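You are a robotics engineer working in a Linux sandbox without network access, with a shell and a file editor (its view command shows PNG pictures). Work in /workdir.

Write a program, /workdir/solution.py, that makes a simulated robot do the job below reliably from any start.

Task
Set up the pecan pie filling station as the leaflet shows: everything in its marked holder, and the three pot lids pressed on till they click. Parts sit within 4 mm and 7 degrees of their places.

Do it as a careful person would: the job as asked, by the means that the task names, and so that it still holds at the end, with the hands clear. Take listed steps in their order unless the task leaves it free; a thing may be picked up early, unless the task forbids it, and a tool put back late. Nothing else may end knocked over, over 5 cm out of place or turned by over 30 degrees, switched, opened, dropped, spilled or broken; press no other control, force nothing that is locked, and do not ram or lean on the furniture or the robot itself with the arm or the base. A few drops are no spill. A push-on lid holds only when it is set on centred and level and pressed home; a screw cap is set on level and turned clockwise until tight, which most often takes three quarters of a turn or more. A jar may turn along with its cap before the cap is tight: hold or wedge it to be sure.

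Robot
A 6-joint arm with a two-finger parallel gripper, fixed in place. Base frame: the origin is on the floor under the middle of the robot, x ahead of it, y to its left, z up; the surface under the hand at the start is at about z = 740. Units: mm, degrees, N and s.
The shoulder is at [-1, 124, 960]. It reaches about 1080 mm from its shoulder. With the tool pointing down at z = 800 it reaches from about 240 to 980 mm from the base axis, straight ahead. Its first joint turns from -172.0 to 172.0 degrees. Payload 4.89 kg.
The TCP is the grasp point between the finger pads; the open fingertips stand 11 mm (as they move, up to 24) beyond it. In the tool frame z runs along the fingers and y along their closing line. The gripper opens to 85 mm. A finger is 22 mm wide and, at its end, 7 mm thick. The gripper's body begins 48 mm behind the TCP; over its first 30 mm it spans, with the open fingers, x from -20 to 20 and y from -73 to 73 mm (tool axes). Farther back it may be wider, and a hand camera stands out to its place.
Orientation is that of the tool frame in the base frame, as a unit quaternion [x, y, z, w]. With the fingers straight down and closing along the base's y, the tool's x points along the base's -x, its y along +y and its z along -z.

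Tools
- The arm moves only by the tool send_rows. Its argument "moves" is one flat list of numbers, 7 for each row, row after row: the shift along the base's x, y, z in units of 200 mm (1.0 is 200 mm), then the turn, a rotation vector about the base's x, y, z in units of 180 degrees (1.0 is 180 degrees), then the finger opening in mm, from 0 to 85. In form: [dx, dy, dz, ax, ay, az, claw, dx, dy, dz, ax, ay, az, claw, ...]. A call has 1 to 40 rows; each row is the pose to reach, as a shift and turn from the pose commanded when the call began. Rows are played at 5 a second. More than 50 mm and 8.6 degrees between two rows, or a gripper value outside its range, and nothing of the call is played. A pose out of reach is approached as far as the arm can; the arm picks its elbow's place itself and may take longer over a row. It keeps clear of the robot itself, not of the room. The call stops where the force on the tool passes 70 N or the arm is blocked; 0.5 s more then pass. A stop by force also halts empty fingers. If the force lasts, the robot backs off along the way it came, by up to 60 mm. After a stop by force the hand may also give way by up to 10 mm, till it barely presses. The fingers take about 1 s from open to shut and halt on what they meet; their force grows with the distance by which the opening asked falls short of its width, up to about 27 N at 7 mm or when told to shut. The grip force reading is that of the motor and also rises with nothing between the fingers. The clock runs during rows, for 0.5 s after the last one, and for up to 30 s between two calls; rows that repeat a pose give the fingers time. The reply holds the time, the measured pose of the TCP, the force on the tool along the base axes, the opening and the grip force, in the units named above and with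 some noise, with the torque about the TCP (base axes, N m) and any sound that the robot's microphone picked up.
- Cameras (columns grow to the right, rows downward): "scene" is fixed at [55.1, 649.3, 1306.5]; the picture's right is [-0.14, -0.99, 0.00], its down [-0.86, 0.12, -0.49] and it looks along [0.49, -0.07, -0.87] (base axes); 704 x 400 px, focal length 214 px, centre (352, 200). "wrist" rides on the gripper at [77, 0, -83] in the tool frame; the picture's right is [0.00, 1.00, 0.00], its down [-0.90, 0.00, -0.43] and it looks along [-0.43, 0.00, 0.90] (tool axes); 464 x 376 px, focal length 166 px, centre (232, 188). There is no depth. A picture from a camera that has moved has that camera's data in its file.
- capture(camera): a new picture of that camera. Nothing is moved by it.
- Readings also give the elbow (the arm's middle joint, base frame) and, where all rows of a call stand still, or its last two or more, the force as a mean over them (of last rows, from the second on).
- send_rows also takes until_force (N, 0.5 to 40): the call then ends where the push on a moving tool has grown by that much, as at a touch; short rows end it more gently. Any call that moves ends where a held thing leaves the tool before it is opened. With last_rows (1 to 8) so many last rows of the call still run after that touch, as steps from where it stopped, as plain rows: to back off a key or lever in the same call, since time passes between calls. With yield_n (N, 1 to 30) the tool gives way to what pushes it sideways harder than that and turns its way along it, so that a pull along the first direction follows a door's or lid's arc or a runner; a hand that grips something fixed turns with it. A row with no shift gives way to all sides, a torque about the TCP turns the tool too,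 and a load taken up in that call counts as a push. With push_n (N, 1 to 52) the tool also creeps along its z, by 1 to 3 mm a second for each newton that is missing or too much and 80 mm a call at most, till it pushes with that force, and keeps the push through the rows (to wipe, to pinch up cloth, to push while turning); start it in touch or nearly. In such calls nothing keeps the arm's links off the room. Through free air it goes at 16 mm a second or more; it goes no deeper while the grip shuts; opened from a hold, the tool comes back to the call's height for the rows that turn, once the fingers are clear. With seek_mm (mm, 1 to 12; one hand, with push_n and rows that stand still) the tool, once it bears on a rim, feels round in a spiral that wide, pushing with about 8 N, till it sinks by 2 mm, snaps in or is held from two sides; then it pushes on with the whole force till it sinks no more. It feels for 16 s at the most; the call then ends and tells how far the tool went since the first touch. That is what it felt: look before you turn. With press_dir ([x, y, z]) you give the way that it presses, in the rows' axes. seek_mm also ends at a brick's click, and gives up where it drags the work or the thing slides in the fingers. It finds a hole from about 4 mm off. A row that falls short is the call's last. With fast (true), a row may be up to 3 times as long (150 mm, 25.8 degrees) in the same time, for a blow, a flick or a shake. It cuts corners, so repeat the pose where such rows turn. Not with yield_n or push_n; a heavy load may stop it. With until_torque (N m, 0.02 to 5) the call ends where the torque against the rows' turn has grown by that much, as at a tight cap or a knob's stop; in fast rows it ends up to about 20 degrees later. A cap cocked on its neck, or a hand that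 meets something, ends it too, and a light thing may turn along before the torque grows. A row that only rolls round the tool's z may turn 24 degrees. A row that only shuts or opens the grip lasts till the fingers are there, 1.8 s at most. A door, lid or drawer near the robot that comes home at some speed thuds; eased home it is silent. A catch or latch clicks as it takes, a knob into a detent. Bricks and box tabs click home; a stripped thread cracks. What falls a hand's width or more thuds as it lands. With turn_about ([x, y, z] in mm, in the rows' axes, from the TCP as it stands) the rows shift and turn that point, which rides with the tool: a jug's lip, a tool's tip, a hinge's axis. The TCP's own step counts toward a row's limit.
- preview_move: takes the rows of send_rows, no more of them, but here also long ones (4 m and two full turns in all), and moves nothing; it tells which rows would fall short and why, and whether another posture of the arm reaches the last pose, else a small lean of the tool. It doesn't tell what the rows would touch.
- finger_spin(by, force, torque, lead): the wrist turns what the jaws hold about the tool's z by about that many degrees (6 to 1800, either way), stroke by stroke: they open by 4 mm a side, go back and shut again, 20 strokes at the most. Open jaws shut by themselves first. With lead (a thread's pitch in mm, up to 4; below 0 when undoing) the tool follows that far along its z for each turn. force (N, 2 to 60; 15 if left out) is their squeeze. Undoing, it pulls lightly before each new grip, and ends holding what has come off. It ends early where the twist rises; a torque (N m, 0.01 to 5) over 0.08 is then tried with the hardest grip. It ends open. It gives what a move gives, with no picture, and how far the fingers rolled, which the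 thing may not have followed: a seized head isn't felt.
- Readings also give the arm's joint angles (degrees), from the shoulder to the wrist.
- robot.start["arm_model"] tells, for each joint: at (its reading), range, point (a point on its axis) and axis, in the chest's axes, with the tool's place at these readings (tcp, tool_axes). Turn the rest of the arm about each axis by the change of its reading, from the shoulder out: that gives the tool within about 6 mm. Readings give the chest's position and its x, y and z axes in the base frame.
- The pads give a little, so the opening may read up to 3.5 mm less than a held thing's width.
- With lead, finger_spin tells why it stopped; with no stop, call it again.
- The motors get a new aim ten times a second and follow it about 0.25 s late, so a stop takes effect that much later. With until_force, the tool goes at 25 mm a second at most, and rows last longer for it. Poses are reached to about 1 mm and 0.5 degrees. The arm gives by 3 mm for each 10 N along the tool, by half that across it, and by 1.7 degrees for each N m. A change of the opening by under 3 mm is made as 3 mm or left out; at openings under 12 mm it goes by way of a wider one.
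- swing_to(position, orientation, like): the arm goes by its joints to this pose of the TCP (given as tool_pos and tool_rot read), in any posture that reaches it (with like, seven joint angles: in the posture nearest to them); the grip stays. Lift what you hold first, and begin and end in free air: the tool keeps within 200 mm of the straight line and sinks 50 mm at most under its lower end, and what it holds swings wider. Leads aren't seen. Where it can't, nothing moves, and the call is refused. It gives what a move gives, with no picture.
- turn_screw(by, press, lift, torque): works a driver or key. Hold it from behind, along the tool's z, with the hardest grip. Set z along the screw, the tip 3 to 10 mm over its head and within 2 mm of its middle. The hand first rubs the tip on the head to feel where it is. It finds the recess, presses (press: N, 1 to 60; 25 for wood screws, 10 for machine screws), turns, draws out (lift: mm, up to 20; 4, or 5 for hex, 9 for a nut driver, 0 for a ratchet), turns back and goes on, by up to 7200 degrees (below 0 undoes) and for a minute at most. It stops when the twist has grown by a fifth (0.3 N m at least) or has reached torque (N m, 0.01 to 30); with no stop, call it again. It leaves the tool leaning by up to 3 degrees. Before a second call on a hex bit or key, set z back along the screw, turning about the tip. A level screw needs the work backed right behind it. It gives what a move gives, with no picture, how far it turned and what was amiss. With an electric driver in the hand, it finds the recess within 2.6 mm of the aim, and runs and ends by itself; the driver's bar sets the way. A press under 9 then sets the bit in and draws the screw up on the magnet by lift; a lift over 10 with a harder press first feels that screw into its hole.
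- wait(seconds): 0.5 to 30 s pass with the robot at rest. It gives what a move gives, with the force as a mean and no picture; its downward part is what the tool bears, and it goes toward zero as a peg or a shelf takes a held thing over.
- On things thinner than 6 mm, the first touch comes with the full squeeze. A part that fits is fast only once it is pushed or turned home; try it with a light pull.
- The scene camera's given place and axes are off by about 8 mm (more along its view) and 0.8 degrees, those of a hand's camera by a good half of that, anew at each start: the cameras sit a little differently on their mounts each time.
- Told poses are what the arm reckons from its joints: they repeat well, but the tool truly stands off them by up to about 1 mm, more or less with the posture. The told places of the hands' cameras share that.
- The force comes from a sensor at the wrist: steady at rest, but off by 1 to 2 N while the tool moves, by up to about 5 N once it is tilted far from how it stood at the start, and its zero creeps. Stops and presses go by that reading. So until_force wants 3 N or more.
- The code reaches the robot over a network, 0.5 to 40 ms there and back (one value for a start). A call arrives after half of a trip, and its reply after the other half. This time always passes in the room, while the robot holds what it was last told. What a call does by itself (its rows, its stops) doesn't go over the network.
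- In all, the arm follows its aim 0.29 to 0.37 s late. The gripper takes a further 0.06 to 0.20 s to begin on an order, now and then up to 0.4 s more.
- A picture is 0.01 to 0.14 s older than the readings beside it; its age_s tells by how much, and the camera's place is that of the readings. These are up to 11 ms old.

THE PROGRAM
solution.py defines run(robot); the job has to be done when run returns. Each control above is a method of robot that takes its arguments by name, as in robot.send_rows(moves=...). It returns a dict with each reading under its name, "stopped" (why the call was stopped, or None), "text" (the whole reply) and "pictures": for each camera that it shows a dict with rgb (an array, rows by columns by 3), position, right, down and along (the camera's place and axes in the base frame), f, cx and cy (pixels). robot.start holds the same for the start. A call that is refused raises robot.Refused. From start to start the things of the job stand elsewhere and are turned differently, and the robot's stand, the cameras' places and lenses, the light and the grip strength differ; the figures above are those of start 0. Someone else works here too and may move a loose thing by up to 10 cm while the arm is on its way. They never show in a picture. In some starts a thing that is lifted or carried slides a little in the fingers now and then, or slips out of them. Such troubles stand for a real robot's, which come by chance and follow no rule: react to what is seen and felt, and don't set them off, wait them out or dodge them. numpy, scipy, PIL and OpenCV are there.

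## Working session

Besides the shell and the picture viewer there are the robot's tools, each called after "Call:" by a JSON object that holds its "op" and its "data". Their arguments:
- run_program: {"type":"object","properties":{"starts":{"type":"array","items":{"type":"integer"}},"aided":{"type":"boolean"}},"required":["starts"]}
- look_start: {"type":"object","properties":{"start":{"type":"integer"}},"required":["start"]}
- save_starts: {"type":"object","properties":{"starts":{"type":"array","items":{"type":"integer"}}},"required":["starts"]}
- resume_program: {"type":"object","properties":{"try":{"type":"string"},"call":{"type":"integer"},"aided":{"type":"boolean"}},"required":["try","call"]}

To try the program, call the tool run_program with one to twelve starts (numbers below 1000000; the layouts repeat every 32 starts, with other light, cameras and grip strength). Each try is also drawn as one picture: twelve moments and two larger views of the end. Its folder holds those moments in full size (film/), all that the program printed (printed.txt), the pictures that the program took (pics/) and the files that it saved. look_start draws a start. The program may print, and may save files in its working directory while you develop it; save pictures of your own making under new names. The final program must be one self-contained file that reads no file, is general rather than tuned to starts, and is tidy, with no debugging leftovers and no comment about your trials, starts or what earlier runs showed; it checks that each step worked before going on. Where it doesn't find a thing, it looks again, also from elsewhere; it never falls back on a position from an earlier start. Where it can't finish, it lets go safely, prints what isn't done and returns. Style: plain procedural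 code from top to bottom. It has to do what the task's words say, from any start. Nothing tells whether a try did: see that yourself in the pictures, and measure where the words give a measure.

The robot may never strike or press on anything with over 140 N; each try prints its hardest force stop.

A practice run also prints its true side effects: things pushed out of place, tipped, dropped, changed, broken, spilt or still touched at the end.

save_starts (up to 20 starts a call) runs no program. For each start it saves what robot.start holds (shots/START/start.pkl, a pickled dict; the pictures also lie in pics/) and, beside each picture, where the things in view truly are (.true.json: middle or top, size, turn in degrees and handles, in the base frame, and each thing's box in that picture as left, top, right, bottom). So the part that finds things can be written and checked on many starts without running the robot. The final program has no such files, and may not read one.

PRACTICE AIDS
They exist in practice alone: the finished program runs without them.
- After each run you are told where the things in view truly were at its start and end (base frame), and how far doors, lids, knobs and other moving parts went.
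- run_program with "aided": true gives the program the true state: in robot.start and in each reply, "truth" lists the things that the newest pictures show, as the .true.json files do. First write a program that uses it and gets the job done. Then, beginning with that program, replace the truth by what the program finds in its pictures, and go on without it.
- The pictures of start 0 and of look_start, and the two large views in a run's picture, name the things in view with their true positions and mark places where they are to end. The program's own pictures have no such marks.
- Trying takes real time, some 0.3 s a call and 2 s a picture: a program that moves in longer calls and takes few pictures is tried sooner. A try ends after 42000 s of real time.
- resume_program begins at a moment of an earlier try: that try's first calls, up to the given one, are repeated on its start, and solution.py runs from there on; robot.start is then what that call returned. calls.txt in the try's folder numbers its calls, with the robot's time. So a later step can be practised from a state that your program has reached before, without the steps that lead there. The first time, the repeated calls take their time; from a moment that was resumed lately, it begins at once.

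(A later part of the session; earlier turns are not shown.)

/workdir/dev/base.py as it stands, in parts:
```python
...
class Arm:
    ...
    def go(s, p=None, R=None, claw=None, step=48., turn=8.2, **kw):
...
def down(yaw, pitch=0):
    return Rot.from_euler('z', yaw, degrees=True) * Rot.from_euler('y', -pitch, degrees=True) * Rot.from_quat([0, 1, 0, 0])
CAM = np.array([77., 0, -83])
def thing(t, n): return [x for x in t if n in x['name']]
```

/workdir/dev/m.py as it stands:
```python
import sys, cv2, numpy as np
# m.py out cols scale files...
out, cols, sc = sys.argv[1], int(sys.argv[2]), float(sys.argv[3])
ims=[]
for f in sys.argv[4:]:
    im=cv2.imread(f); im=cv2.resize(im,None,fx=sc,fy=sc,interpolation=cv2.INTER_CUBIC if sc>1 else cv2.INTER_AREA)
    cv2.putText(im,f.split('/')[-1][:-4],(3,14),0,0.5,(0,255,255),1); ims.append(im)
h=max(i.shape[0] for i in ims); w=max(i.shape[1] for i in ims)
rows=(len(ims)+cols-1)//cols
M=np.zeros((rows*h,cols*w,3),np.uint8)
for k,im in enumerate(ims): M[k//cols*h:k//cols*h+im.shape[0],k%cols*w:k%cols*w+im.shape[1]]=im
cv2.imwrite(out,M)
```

View /workdir/view/a.png

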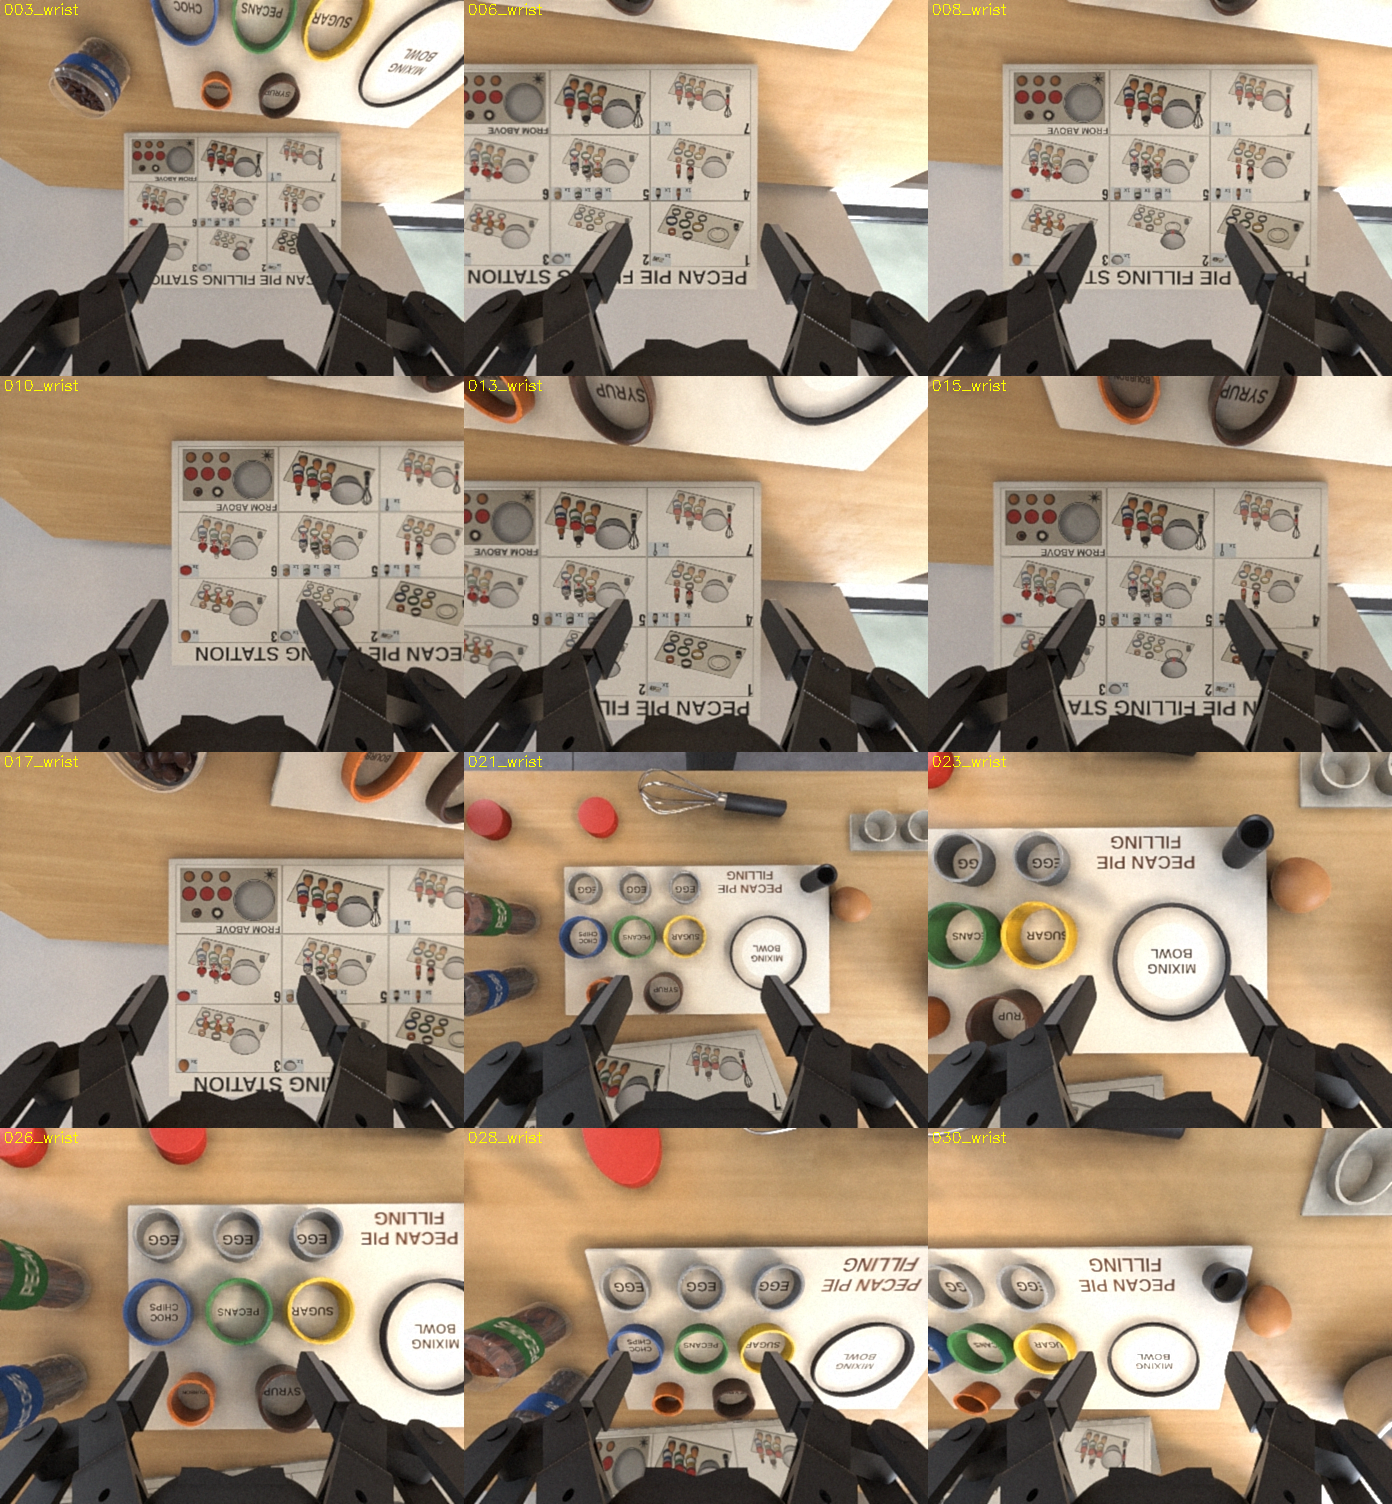

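View /workdir/runs/004_start20/film.png

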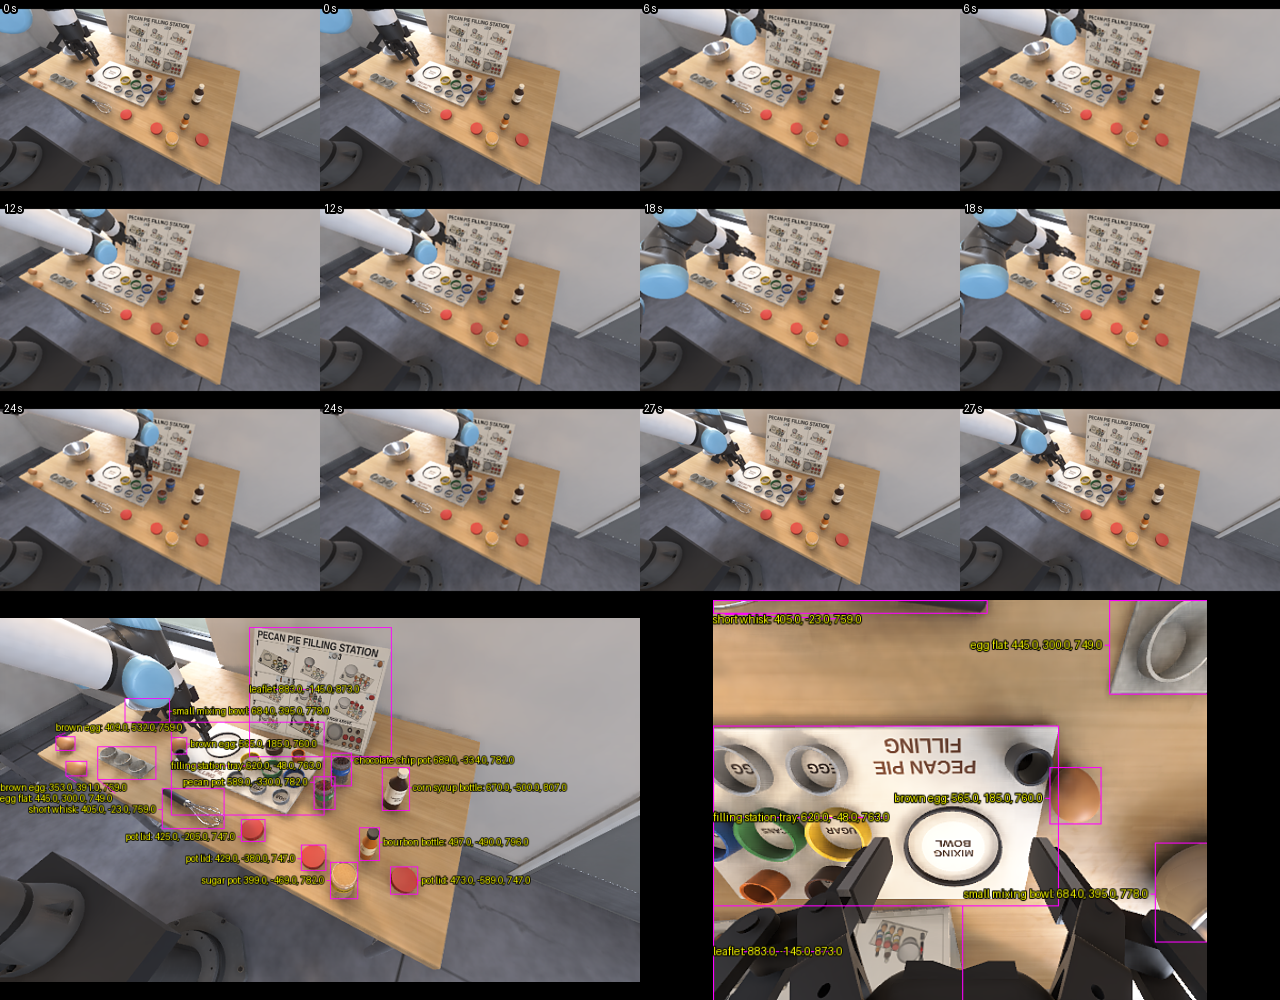

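```bash
cd /workdir && python3 - <<'E'
import cv2
im=cv2.imread('runs/004_start20/pics/015_wrist.png')[95:350,55:410]
im=cv2.rotate(im,cv2.ROTATE_180); cv2.imwrite('view/a.png',cv2.resize(im,None,fx=4,fy=4,interpolation=cv2.INTER_LANCZOS4))
E
cat dev/base.py > solution.py; cat >> solution.py <<'E'
def run(robot):
    a = Arm(robot); T = robot.start['truth']
    L = thing(T, 'leaflet')[0]; c = np.array(L['centre']); yaw = L['yaw'] + 90
    u = np.array([np.cos(np.radians(yaw)), np.sin(np.radians(yaw)), 0]); v = np.array([-u[1], u[0], 0]); z = np.array([0, 0, 1.])
    a.go(a.p + [0, 0, 100])
    R = down(yaw, 45)
    def look(cam, R):
        r = a.go(cam - R.apply(CAM), R); robot.capture(camera='wrist'); print(r['tool_pos'], r['stopped'])
    look(c - 330 * u + 130 * z, R)
    for dz, du in ((150, -115), (85, -140), (20, -165)):
        for dv in (135, 0, -135):
            look(c + du * u + dv * v + dz * z, R)
E
```

```text
(no output)
```

View /workdir/view/a.png

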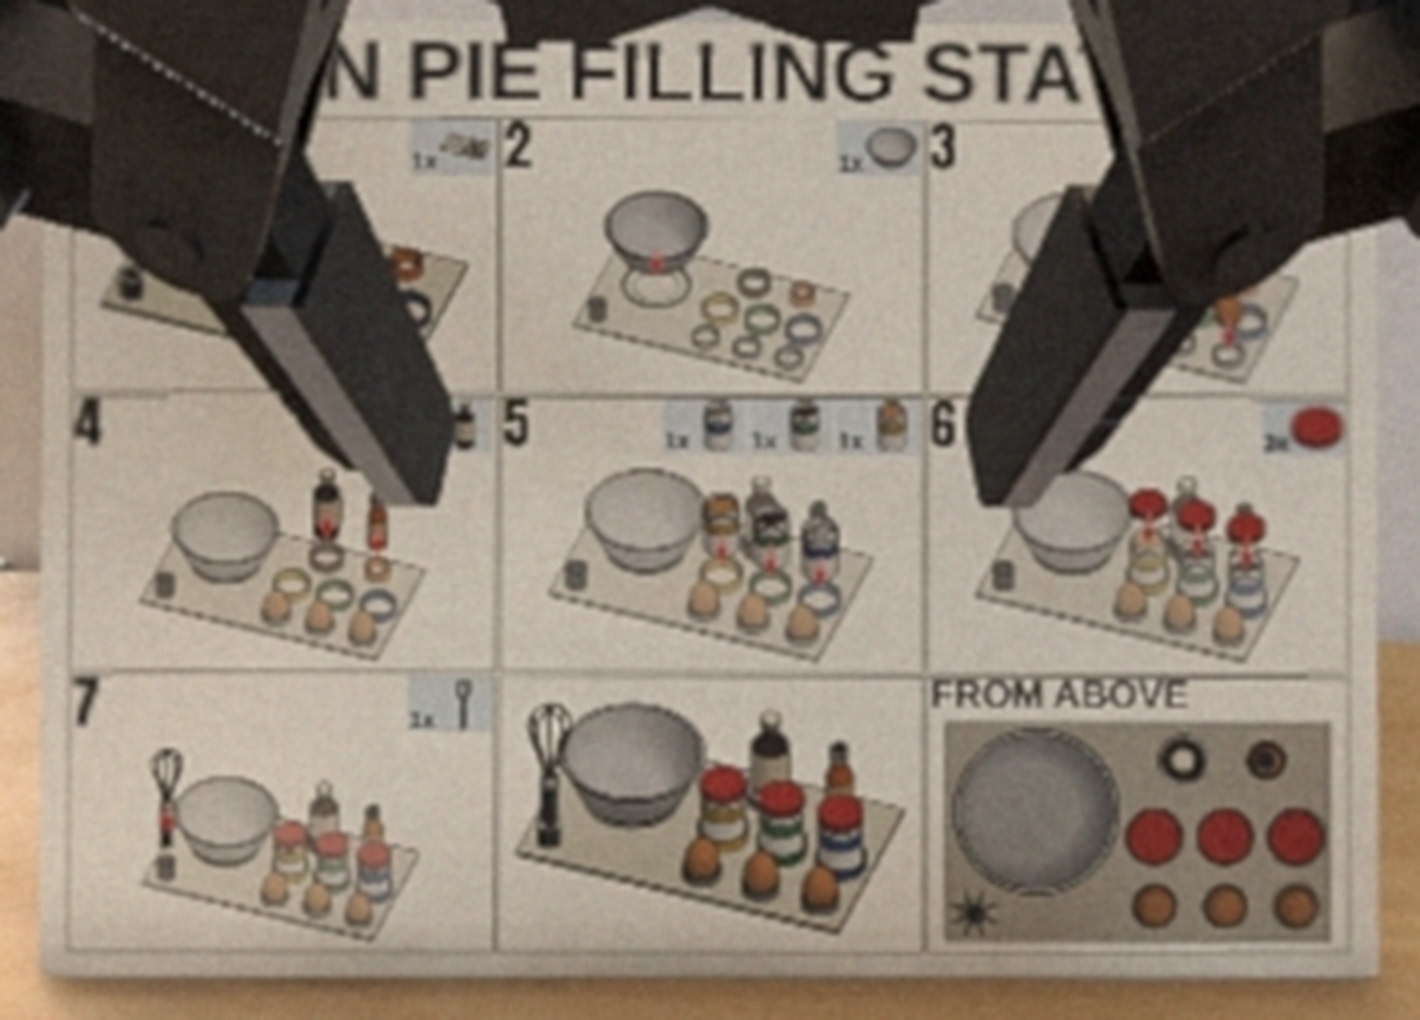

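```bash
cd /workdir && cat dev/base.py > solution.py; cat >> solution.py <<'E'
def run(robot):
    a = Arm(robot); T = robot.start['truth']; log = []
    L = thing(T, 'leaflet')[0]; c = np.array(L['centre']); yaw = L['yaw'] + 90
    u = np.array([np.cos(np.radians(yaw)), np.sin(np.radians(yaw)), 0]); v = np.array([-u[1], u[0], 0]); z = np.array([0, 0, 1.])
    a.go(a.p + [0, 0, 100])
    def look(cam, R, tag=''):
        r = a.go(cam - R.apply(CAM), R); r = robot.capture(camera='wrist'); print(tag, r['tool_pos'], r['stopped'], r['joint angles'])
        log.append((tag, r))
    R = down(yaw, 40)
    look(c - 330 * u + 130 * z, R)
    look(c - 140 * u - 100 * v + 160 * z, R)
    look(c - 160 * u - 50 * v + 50 * z, R)
    look(c - 160 * u + 50 * v + 50 * z, R)
    tr = np.array(thing(T, 'tray')[0]['centre'])
    a.go(tr + [-60,0,250])
    def aim(t, yaw, pitch, dist, tag):
        R = down(yaw, pitch); al = R.apply([-0.43, 0, 0.903]); dn = R.apply([-0.903, 0, -0.43])
        d = al * np.cos(.25) - dn * np.sin(.25)
        look(np.array(t) - d * dist, R, tag)
    for yaw in (0, 90, 170, 90, 0, -90):
        aim(tr, yaw, -10, 290, 'tray')
    for yaw, t in ((-90, [0, -100, 0]), (-30, [0, -100, 0]), (30, [0, -100, 0]), (90, [0, -100, 0]), (90, [-50, 120, 0]), (0, [-50, 120, 0]), (-60, [-50, 120, 0])):
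        aim(tr + t, yaw, 15, 190, 'tray')
    for x in T:
        if x['name'] in ('leaflet', 'filling station tray'): continue
        c = np.array(x['centre']); big = 60 if 'bowl' in x['name'] else 0
        a.go([a.p[0], a.p[1], max(a.p[2], 940)])
        az = np.degrees(np.arctan2(c[1], c[0]))
        tall = 25 if 'bottle' in x['name'] else 0
        aim(c, az, -10, 190 + big + tall, x['name'])
        aim(c, az + (0 if tall else 60), 35, 210 + big + tall, x['name'])
    pickle.dump(log, open('log.pkl', 'wb'))
E
```

```text
(no output)
```

Call:
{"op": "run_program", "data": {"starts": [20], "aided": true}}

```text
start 20: the program crashed; ended at 3 s after 3 calls; force stops 0; side effects: none; picture: runs/005_start20/film.png
truly, at the start (base frame, mm): filling station tray middle [620.0, -48.0, 763.0], turned -90.0 degrees; small mixing bowl middle [684.0, 395.0, 778.0], turned -161.0 degrees; brown egg middle [353.0, 391.0, 759.0], turned -171.0 degrees; brown egg middle [409.0, 532.0, 759.0], turned 169.0 degrees; brown egg middle [565.0, 185.0, 760.0], turned -52.0 degrees; sugar pot middle [399.0, -469.0, 782.0], turned 139.0 degrees; pecan pot middle [589.0, -330.0, 782.0], turned 21.0 degrees; chocolate chip pot middle [689.0, -334.0, 782.0], turned 2.0 degrees; corn syrup bottle middle [670.0, -500.0, 807.0], turned -41.0 degrees; bourbon bottle middle [497.0, -490.0, 796.0], turned 14.0 degrees; short whisk middle [405.0, -23.0, 759.0], turned -94.0 degrees; pot lid middle [425.0, -205.0, 747.0], turned -69.0 degrees; pot lid middle [473.0, -589.0, 747.0], turned 164.0 degrees; pot lid middle [429.0, -380.0, 747.0], turned -174.0 degrees; egg flat middle [445.0, 300.0, 749.0], turned -90.0 degrees; leaflet middle [883.0, -145.0,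 873.0], turned -84.0 degrees
truly, at the end (base frame, mm): filling station tray middle [620.0, -48.0, 763.0], turned -90.0 degrees; brown egg middle [353.0, 391.0, 759.0], turned -171.0 degrees; brown egg middle [409.0, 532.0, 759.0], turned 169.0 degrees; sugar pot middle [399.0, -469.0, 782.0], turned 139.0 degrees; pecan pot middle [589.0, -330.0, 782.0], turned 21.0 degrees; chocolate chip pot middle [689.0, -334.0, 782.0], turned 2.0 degrees; corn syrup bottle middle [670.0, -500.0, 807.0], turned -41.0 degrees; bourbon bottle middle [497.0, -490.0, 796.0], turned 14.0 degrees; short whisk middle [405.0, -23.0, 759.0], turned -94.0 degrees; pot lid middle [425.0, -205.0, 747.0], turned -69.0 degrees; pot lid middle [473.0, -589.0, 747.0], turned 164.0 degrees; pot lid middle [429.0, -380.0, 747.0], turned -174.0 degrees; leaflet middle [883.0, -145.0, 873.0], turned -84.0 degrees
Traceback (most recent call last):
  File "solution.py", line 35, in run
    look(c - 330 * u + 130 * z, R)
    ~~~~^^^^^^^^^^^^^^^^^^^^^^^^^^
  File "solution.py", line 32, in look
    r = a.go(cam - R.apply(CAM), R); r = robot.capture(camera='wrist'); print(tag, r['tool_pos'], r['stopped'], r['joint angles'])
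                                                                                   ~^^^^^^^^^^^^
KeyError: 'tool_pos'
```

```bash
cd /workdir && sed -i "s/r = a.go(cam - R.apply(CAM), R); r = robot.capture(camera='wrist'); print/r = a.go(cam - R.apply(CAM), R); q = robot.capture(camera='wrist'); print(q['text'], list(q)) if not log else 0; r = dict(r, pictures=q['pictures'], truth=q.get('truth')); print/" solution.py && grep -n "def look" -A3 solution.py
```

```text
31:    def look(cam, R, tag=''):
32-        r = a.go(cam - R.apply(CAM), R); q = robot.capture(camera='wrist'); print(q['text'], list(q)) if not log else 0; r = dict(r, pictures=q['pictures'], truth=q.get('truth')); print(tag, r['tool_pos'], r['stopped'], r['joint angles'])
33-        log.append((tag, r))
34-    R = down(yaw, 40)
```

Call:
{"op": "run_program", "data": {"starts": [20], "aided": true}}

```text
start 20: the program ran to its end; ended at 131 s after 106 calls; force stops 0; side effects: none; picture: runs/006_start20/film.png
truly, at the start (base frame, mm): filling station tray middle [620.0, -48.0, 763.0], turned -90.0 degrees; small mixing bowl middle [684.0, 395.0, 778.0], turned -161.0 degrees; brown egg middle [353.0, 391.0, 759.0], turned -171.0 degrees; brown egg middle [409.0, 532.0, 759.0], turned 169.0 degrees; brown egg middle [565.0, 185.0, 760.0], turned -52.0 degrees; sugar pot middle [399.0, -469.0, 782.0], turned 139.0 degrees; pecan pot middle [589.0, -330.0, 782.0], turned 21.0 degrees; chocolate chip pot middle [689.0, -334.0, 782.0], turned 2.0 degrees; corn syrup bottle middle [670.0, -500.0, 807.0], turned -41.0 degrees; bourbon bottle middle [497.0, -490.0, 796.0], turned 14.0 degrees; short whisk middle [405.0, -23.0, 759.0], turned -94.0 degrees; pot lid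 middle [425.0, -205.0, 747.0], turned -69.0 degrees; pot lid middle [473.0, -589.0, 747.0], turned 164.0 degrees; pot lid middle [429.0, -380.0, 747.0], turned -174.0 degrees; egg flat middle [445.0, 300.0, 749.0], turned -90.0 degrees; leaflet middle [883.0, -145.0, 873.0], turned -84.0 degrees
truly, at the end (base frame, mm): filling station tray middle [620.0, -48.0, 763.0], turned -90.0 degrees; small mixing bowl middle [684.0, 395.0, 778.0], turned -161.0 degrees; brown egg middle [353.0, 391.0, 759.0], turned -171.0 degrees; brown egg middle [409.0, 532.0, 759.0], turned 169.0 degrees; brown egg middle [565.0, 185.0, 760.0], turned -52.0 degrees; sugar pot middle [399.0, -469.0, 782.0], turned 139.0 degrees; pecan pot middle [589.0, -330.0, 782.0], turned 21.0 degrees; chocolate chip pot middle [689.0, -334.0, 782.0], turned 2.0 degrees; corn syrup bottle middle [670.0, -500.0, 807.0], turned -41.0 degrees; bourbon bottle middle [497.0, -490.0, 796.0], turned 14.0 degrees; short whisk middle [405.0, -23.0, 759.0], turned -94.0 degrees; pot lid middle [425.0, -205.0, 747.0], turned -69.0 degrees; pot lid middle [473.0, -589.0, 747.0], turned 164.0 degrees; pot lid middle [429.0, -380.0, 747.0], turned -174.0 degrees; egg flat middle [445.0, 300.0, 749.0], turned -90.0 degrees
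 75.5, -90.0]
tray [590.7, 80.6, 873.4] None [-8.0, 13.0, 0.0, 125.2, 152.8, 85.4, 4.6]
tray [584.8, 70.5, 873.6] None [-1.5, 14.9, 0.0, 121.2, 146.6, 101.8, 69.6]
small mixing bowl [741.2, 432.1, 933.3] None [22.5, 54.6, 0.0, 37.9, 82.5, 89.0, 5.2]
small mixing bowl [692.4, 319.4, 941.9] None [4.1, 29.7, 0.0, 89.3, 119.0, 54.7, -74.4]
brown egg [400.3, 442.1, 853.7] None [38.3, 24.1, 0.0, 103.4, 117.5, 89.5, 2.9]
brown egg [374.3, 361.0, 881.1] None [14.3, 7.1, 0.0, 131.3, 133.0, 55.1, -83.7]
brown egg [452.3, 586.0, 853.8] None [44.8, 41.4, 0.0, 74.1, 105.6, 88.9, 5.0]
brown egg [433.2, 503.0, 881.1] None [27.5, 24.5, 0.0, 109.0, 134.2, 54.6, -73.1]
brown egg [628.2, 211.6, 854.8] None [7.4, 29.5, 0.0, 94.5, 114.0, 89.5, 1.9]
brown egg [565.0, 154.0, 882.1] None [-14.2, 13.5, 0.0, 123.4, 132.5, 54.9, -82.0]
sugar pot [444.6, -504.5, 876.9] None [-64.9, 31.4, 0.0, 87.6, 108.8, 89.9, -2.7]
sugar pot [367.4, -467.7, 904.0] None [-85.8, 15.9, 0.0, 114.7, 123.5, 55.1, -86.9]
pecan pot [647.9, -349.2, 876.9] None [-42.1, 37.5, 0.0, 77.4, 104.7, 90.0, -0.1]
pecan pot [562.5, -342.2, 903.6] None [-61.0, 21.2, 0.0, 108.0, 125.1, 54.8, -81.3]
chocolate chip pot [749.3, -350.3, 876.4] None [-37.1, 50.0, 0.0, 55.0, 95.1, 89.5, 1.4]
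chocolate chip pot [663.7, -348.8, 903.7] None [-53.2, 31.2, 0.0, 93.0, 123.3, 54.6, -76.1]
corn syrup bottle [724.7, -525.4, 926.8] None [-47.6, 66.9, 0.0, 14.9, 71.9, 89.4, 1.8]
corn syrup bottle [630.9, -456.3, 946.4] None [-53.2, 26.8, 0.0, 102.9, 163.3, 78.2, -1.1]
bourbon bottle [546.2, -521.2, 916.1] None [-57.9, 39.1, 0.0, 68.5, 97.9, 89.7, -0.8]
bourbon bottle [463.7, -439.4, 935.5] None [-66.7, 13.0, 0.0, 125.9, 171.5, 75.0, -6.1]
short whisk [470.1, -17.4, 853.7] None [-20.9, 6.9, 0.0, 127.2, 124.1, 90.9, -5.0]
short whisk [391.5, -48.4, 880.9] None [-58.3, -14.1, 0.0, 145.9, 112.8, 59.5, -108.7]
pot lid [485.3, -221.5, 841.4] None [-43.4, 16.5, 0.0, 117.1, 123.6, 90.6, -4.8]
pot lid [400.2, -219.2, 869.1] None [-73.5, 0.1, 0.0, 138.3, 123.9, 57.5, -100.2]
pot lid [517.7, -624.9, 841.9] None [-63.8, 52.1, 0.0, 56.2, 98.0, 89.7, 0.1]
pot lid [441.2, -586.2, 868.5] None [-80.0, 34.6, 0.0, 93.2, 125.7, 54.6, -77.8]
pot lid [480.6, -409.1, 842.3] None [-57.2, 28.3, 0.0, 98.8, 117.3, 90.5, -2.9]
pot lid [399.0, -384.2, 869.0] None [-80.4, 14.1, 0.0, 123.7, 129.0, 55.7, -89.8]
egg flat [502.2, 340.3, 843.9] None [23.5, 24.9, 0.0, 103.9, 118.9, 89.5, 2.2]
egg flat [456.8, 267.7, 870.4] None [-0.7, 8.8, 0.0, 131.6, 134.3, 55.1, -84.8]
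```

```bash
cd /workdir; head -5 runs/006_start20/printed.txt; ls runs/006_start20; F=($(ls runs/006_start20/pics/*wrist.png | tail -n +2)); echo ${#F[@]}; python3 - <<E
import cv2, numpy as np
a=cv2.rotate(cv2.imread('${F[1]}'),cv2.ROTATE_180); b=cv2.rotate(cv2.imread('${F[2]}'),cv2.ROTATE_180)
cv2.imwrite('view/a.png',cv2.resize(np.hstack([a[100:,100:400],b[100:,100:400]]),None,fx=2.6,fy=2.6,interpolation=cv2.INTER_LANCZOS4))
E
python3 dev/m.py view/b.png 4 1 ${F[@]:17:16}; python3 dev/m.py view/c.png 4 1 ${F[@]:33:4} ${F[@]:10:8}
```

```text
taken ['stopped', 'text', 'taken', 'truth', 'pictures']
 [666.2, -168.7, 988.7] None [-38.1, 11.5, 0.0, 118.8, 161.3, 63.6, -36.6]
 [865.8, -247.2, 1018.7] None [-33.0, 35.4, 0.0, 78.0, 146.4, 66.3, -31.9]
 [840.9, -199.8, 908.9] None [-30.7, 38.8, 0.0, 91.5, 164.4, 67.6, -29.7]
 [830.2, -100.4, 909.2] None [-23.0, 35.6, 0.0, 98.0, 170.0, 72.1, -23.0]
calls.txt
film
film.png
log.pkl
pics
printed.txt
solution.py
45
```

View /workdir/view/a.png

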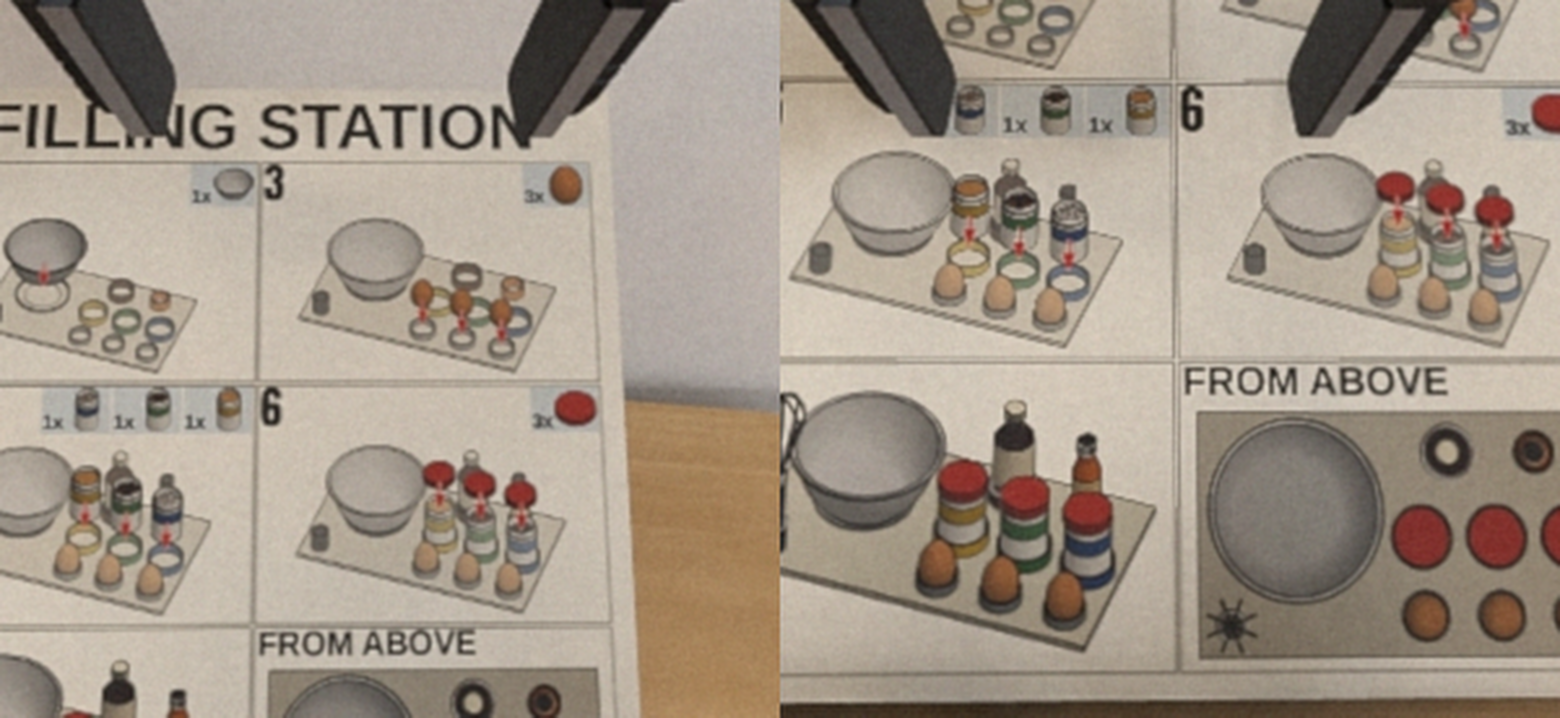

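View /workdir/view/b.png

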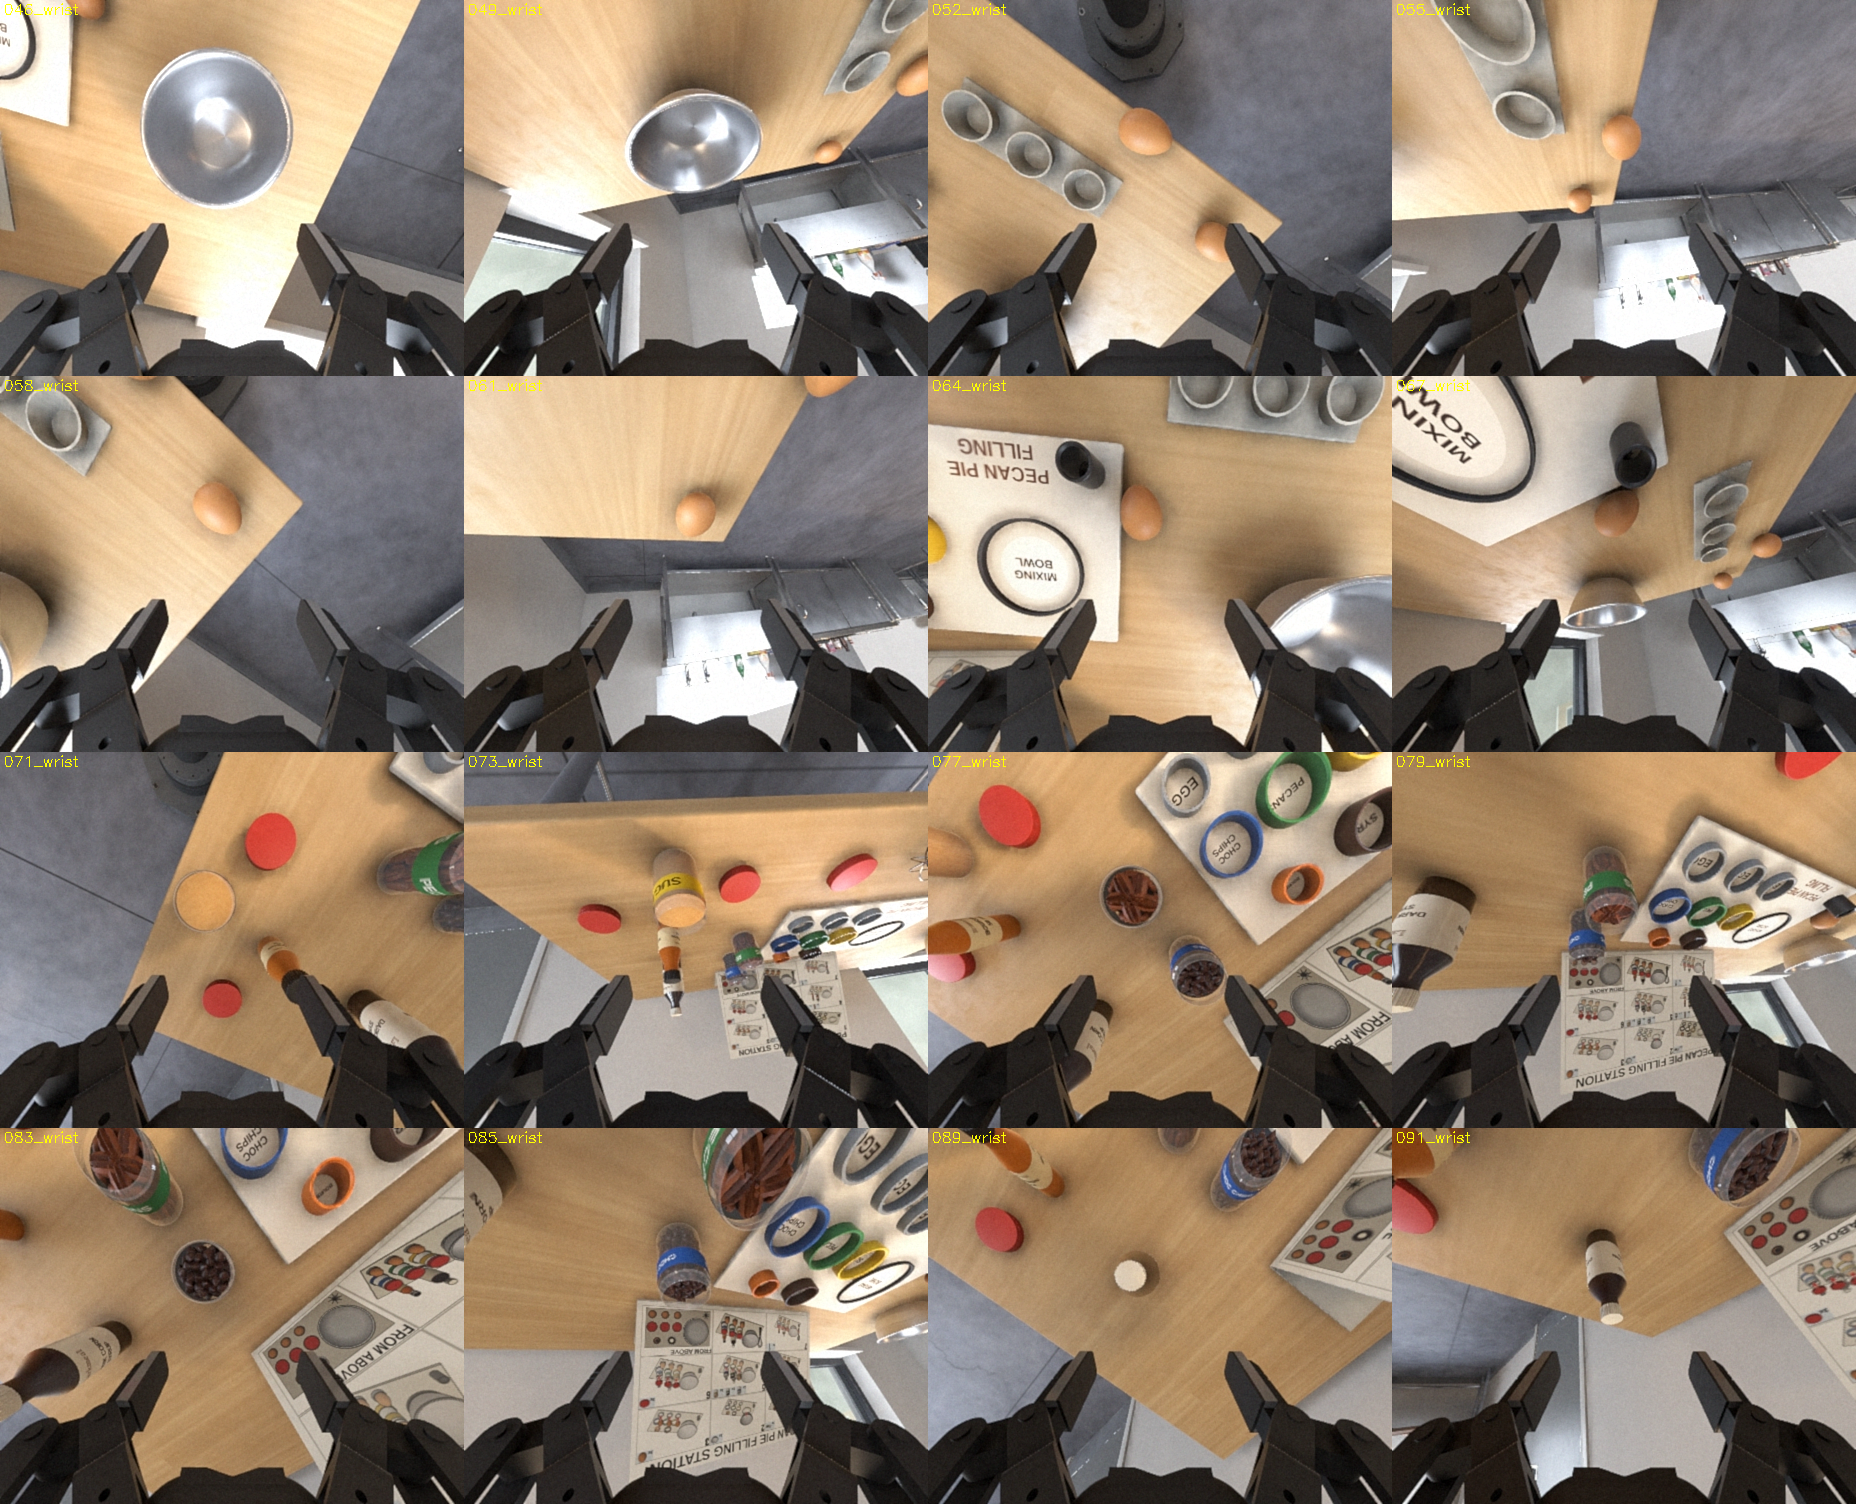

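View /workdir/view/c.png

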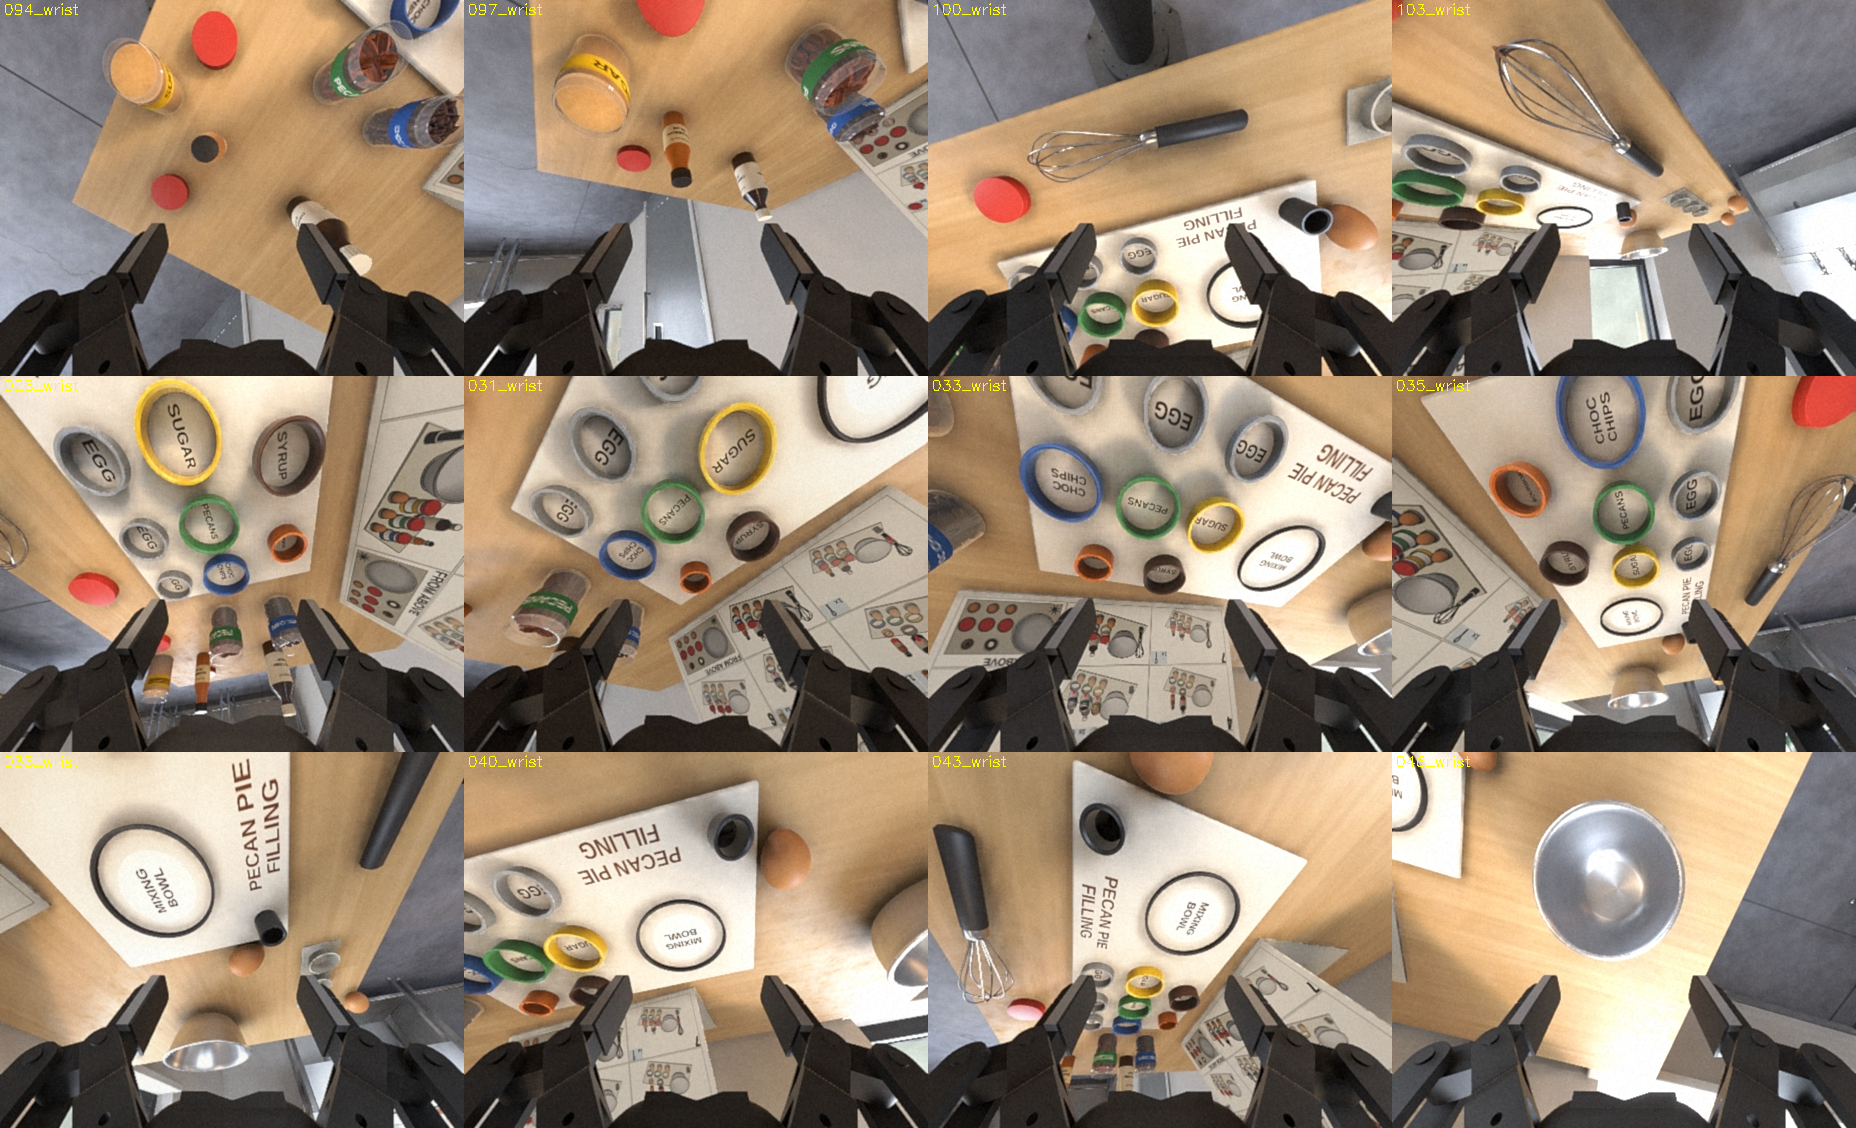

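```bash
cd /workdir && cat > dev/v.py <<'E'
import numpy as np, cv2, pickle, json
from scipy.spatial.transform import Rotation as Rot
def pose(p, cal=np.zeros(6)):
    R = np.array([p['right'], p['down'], p['along']], float).T
    U, _, Vt = np.linalg.svd(R); R = U @ Vt
    return np.array(p['position']) + R @ cal[:3], R @ Rot.from_rotvec(np.radians(cal[3:6])).as_matrix()
def proj(p, X, cal=np.zeros(6), off=-0.5):
    c, R = pose(p, cal); q = (X - c) @ R
    return q[..., :2] / q[..., 2:] * p['f'] + [p['cx'] + off, p['cy'] + off], q[..., 2]
def rect(p, c, yaw, z, half, res, cal=np.zeros(6)):
    xs = np.arange(-half[0], half[0], res); ys = np.arange(half[1], -half[1], -res)
    X, Y = np.meshgrid(xs, ys); a = np.radians(yaw)
    P = np.stack([c[0] + X * np.cos(a) - Y * np.sin(a), c[1] + X * np.sin(a) + Y * np.cos(a), X * 0 + z], -1)
    uv, d = proj(p, P, cal); uv[d < 1] = -100
    return cv2.remap(p['rgb'], uv[..., 0].astype('f'), uv[..., 1].astype('f'), cv2.INTER_CUBIC)
E
python3 - <<'E'
import sys; sys.path.insert(0,'dev')
from v import *
L=pickle.load(open('runs/006_start20/log.pkl','rb'))
ims=[rect(L[i][1]['pictures']['wrist'],[620,-48],-90,746,(230,135),0.5) for i in (4,5,6,9)]
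for im in ims:
    for x in range(-200,201,50): cv2.line(im,(int((x+230)*2),0),(int((x+230)*2),540),(0,255,255),1); cv2.putText(im,str(x),(int((x+230)*2),12),0,.4,(0,0,0))
    for y in range(-100,101,50): cv2.line(im,(0,int((135-y)*2)),(920,int((135-y)*2)),(0,255,255),1)
cv2.imwrite('view/a.png',np.vstack([np.hstack(ims[:2]),np.hstack(ims[2:])])[...,::-1])
E
```

```text
(no output)
```

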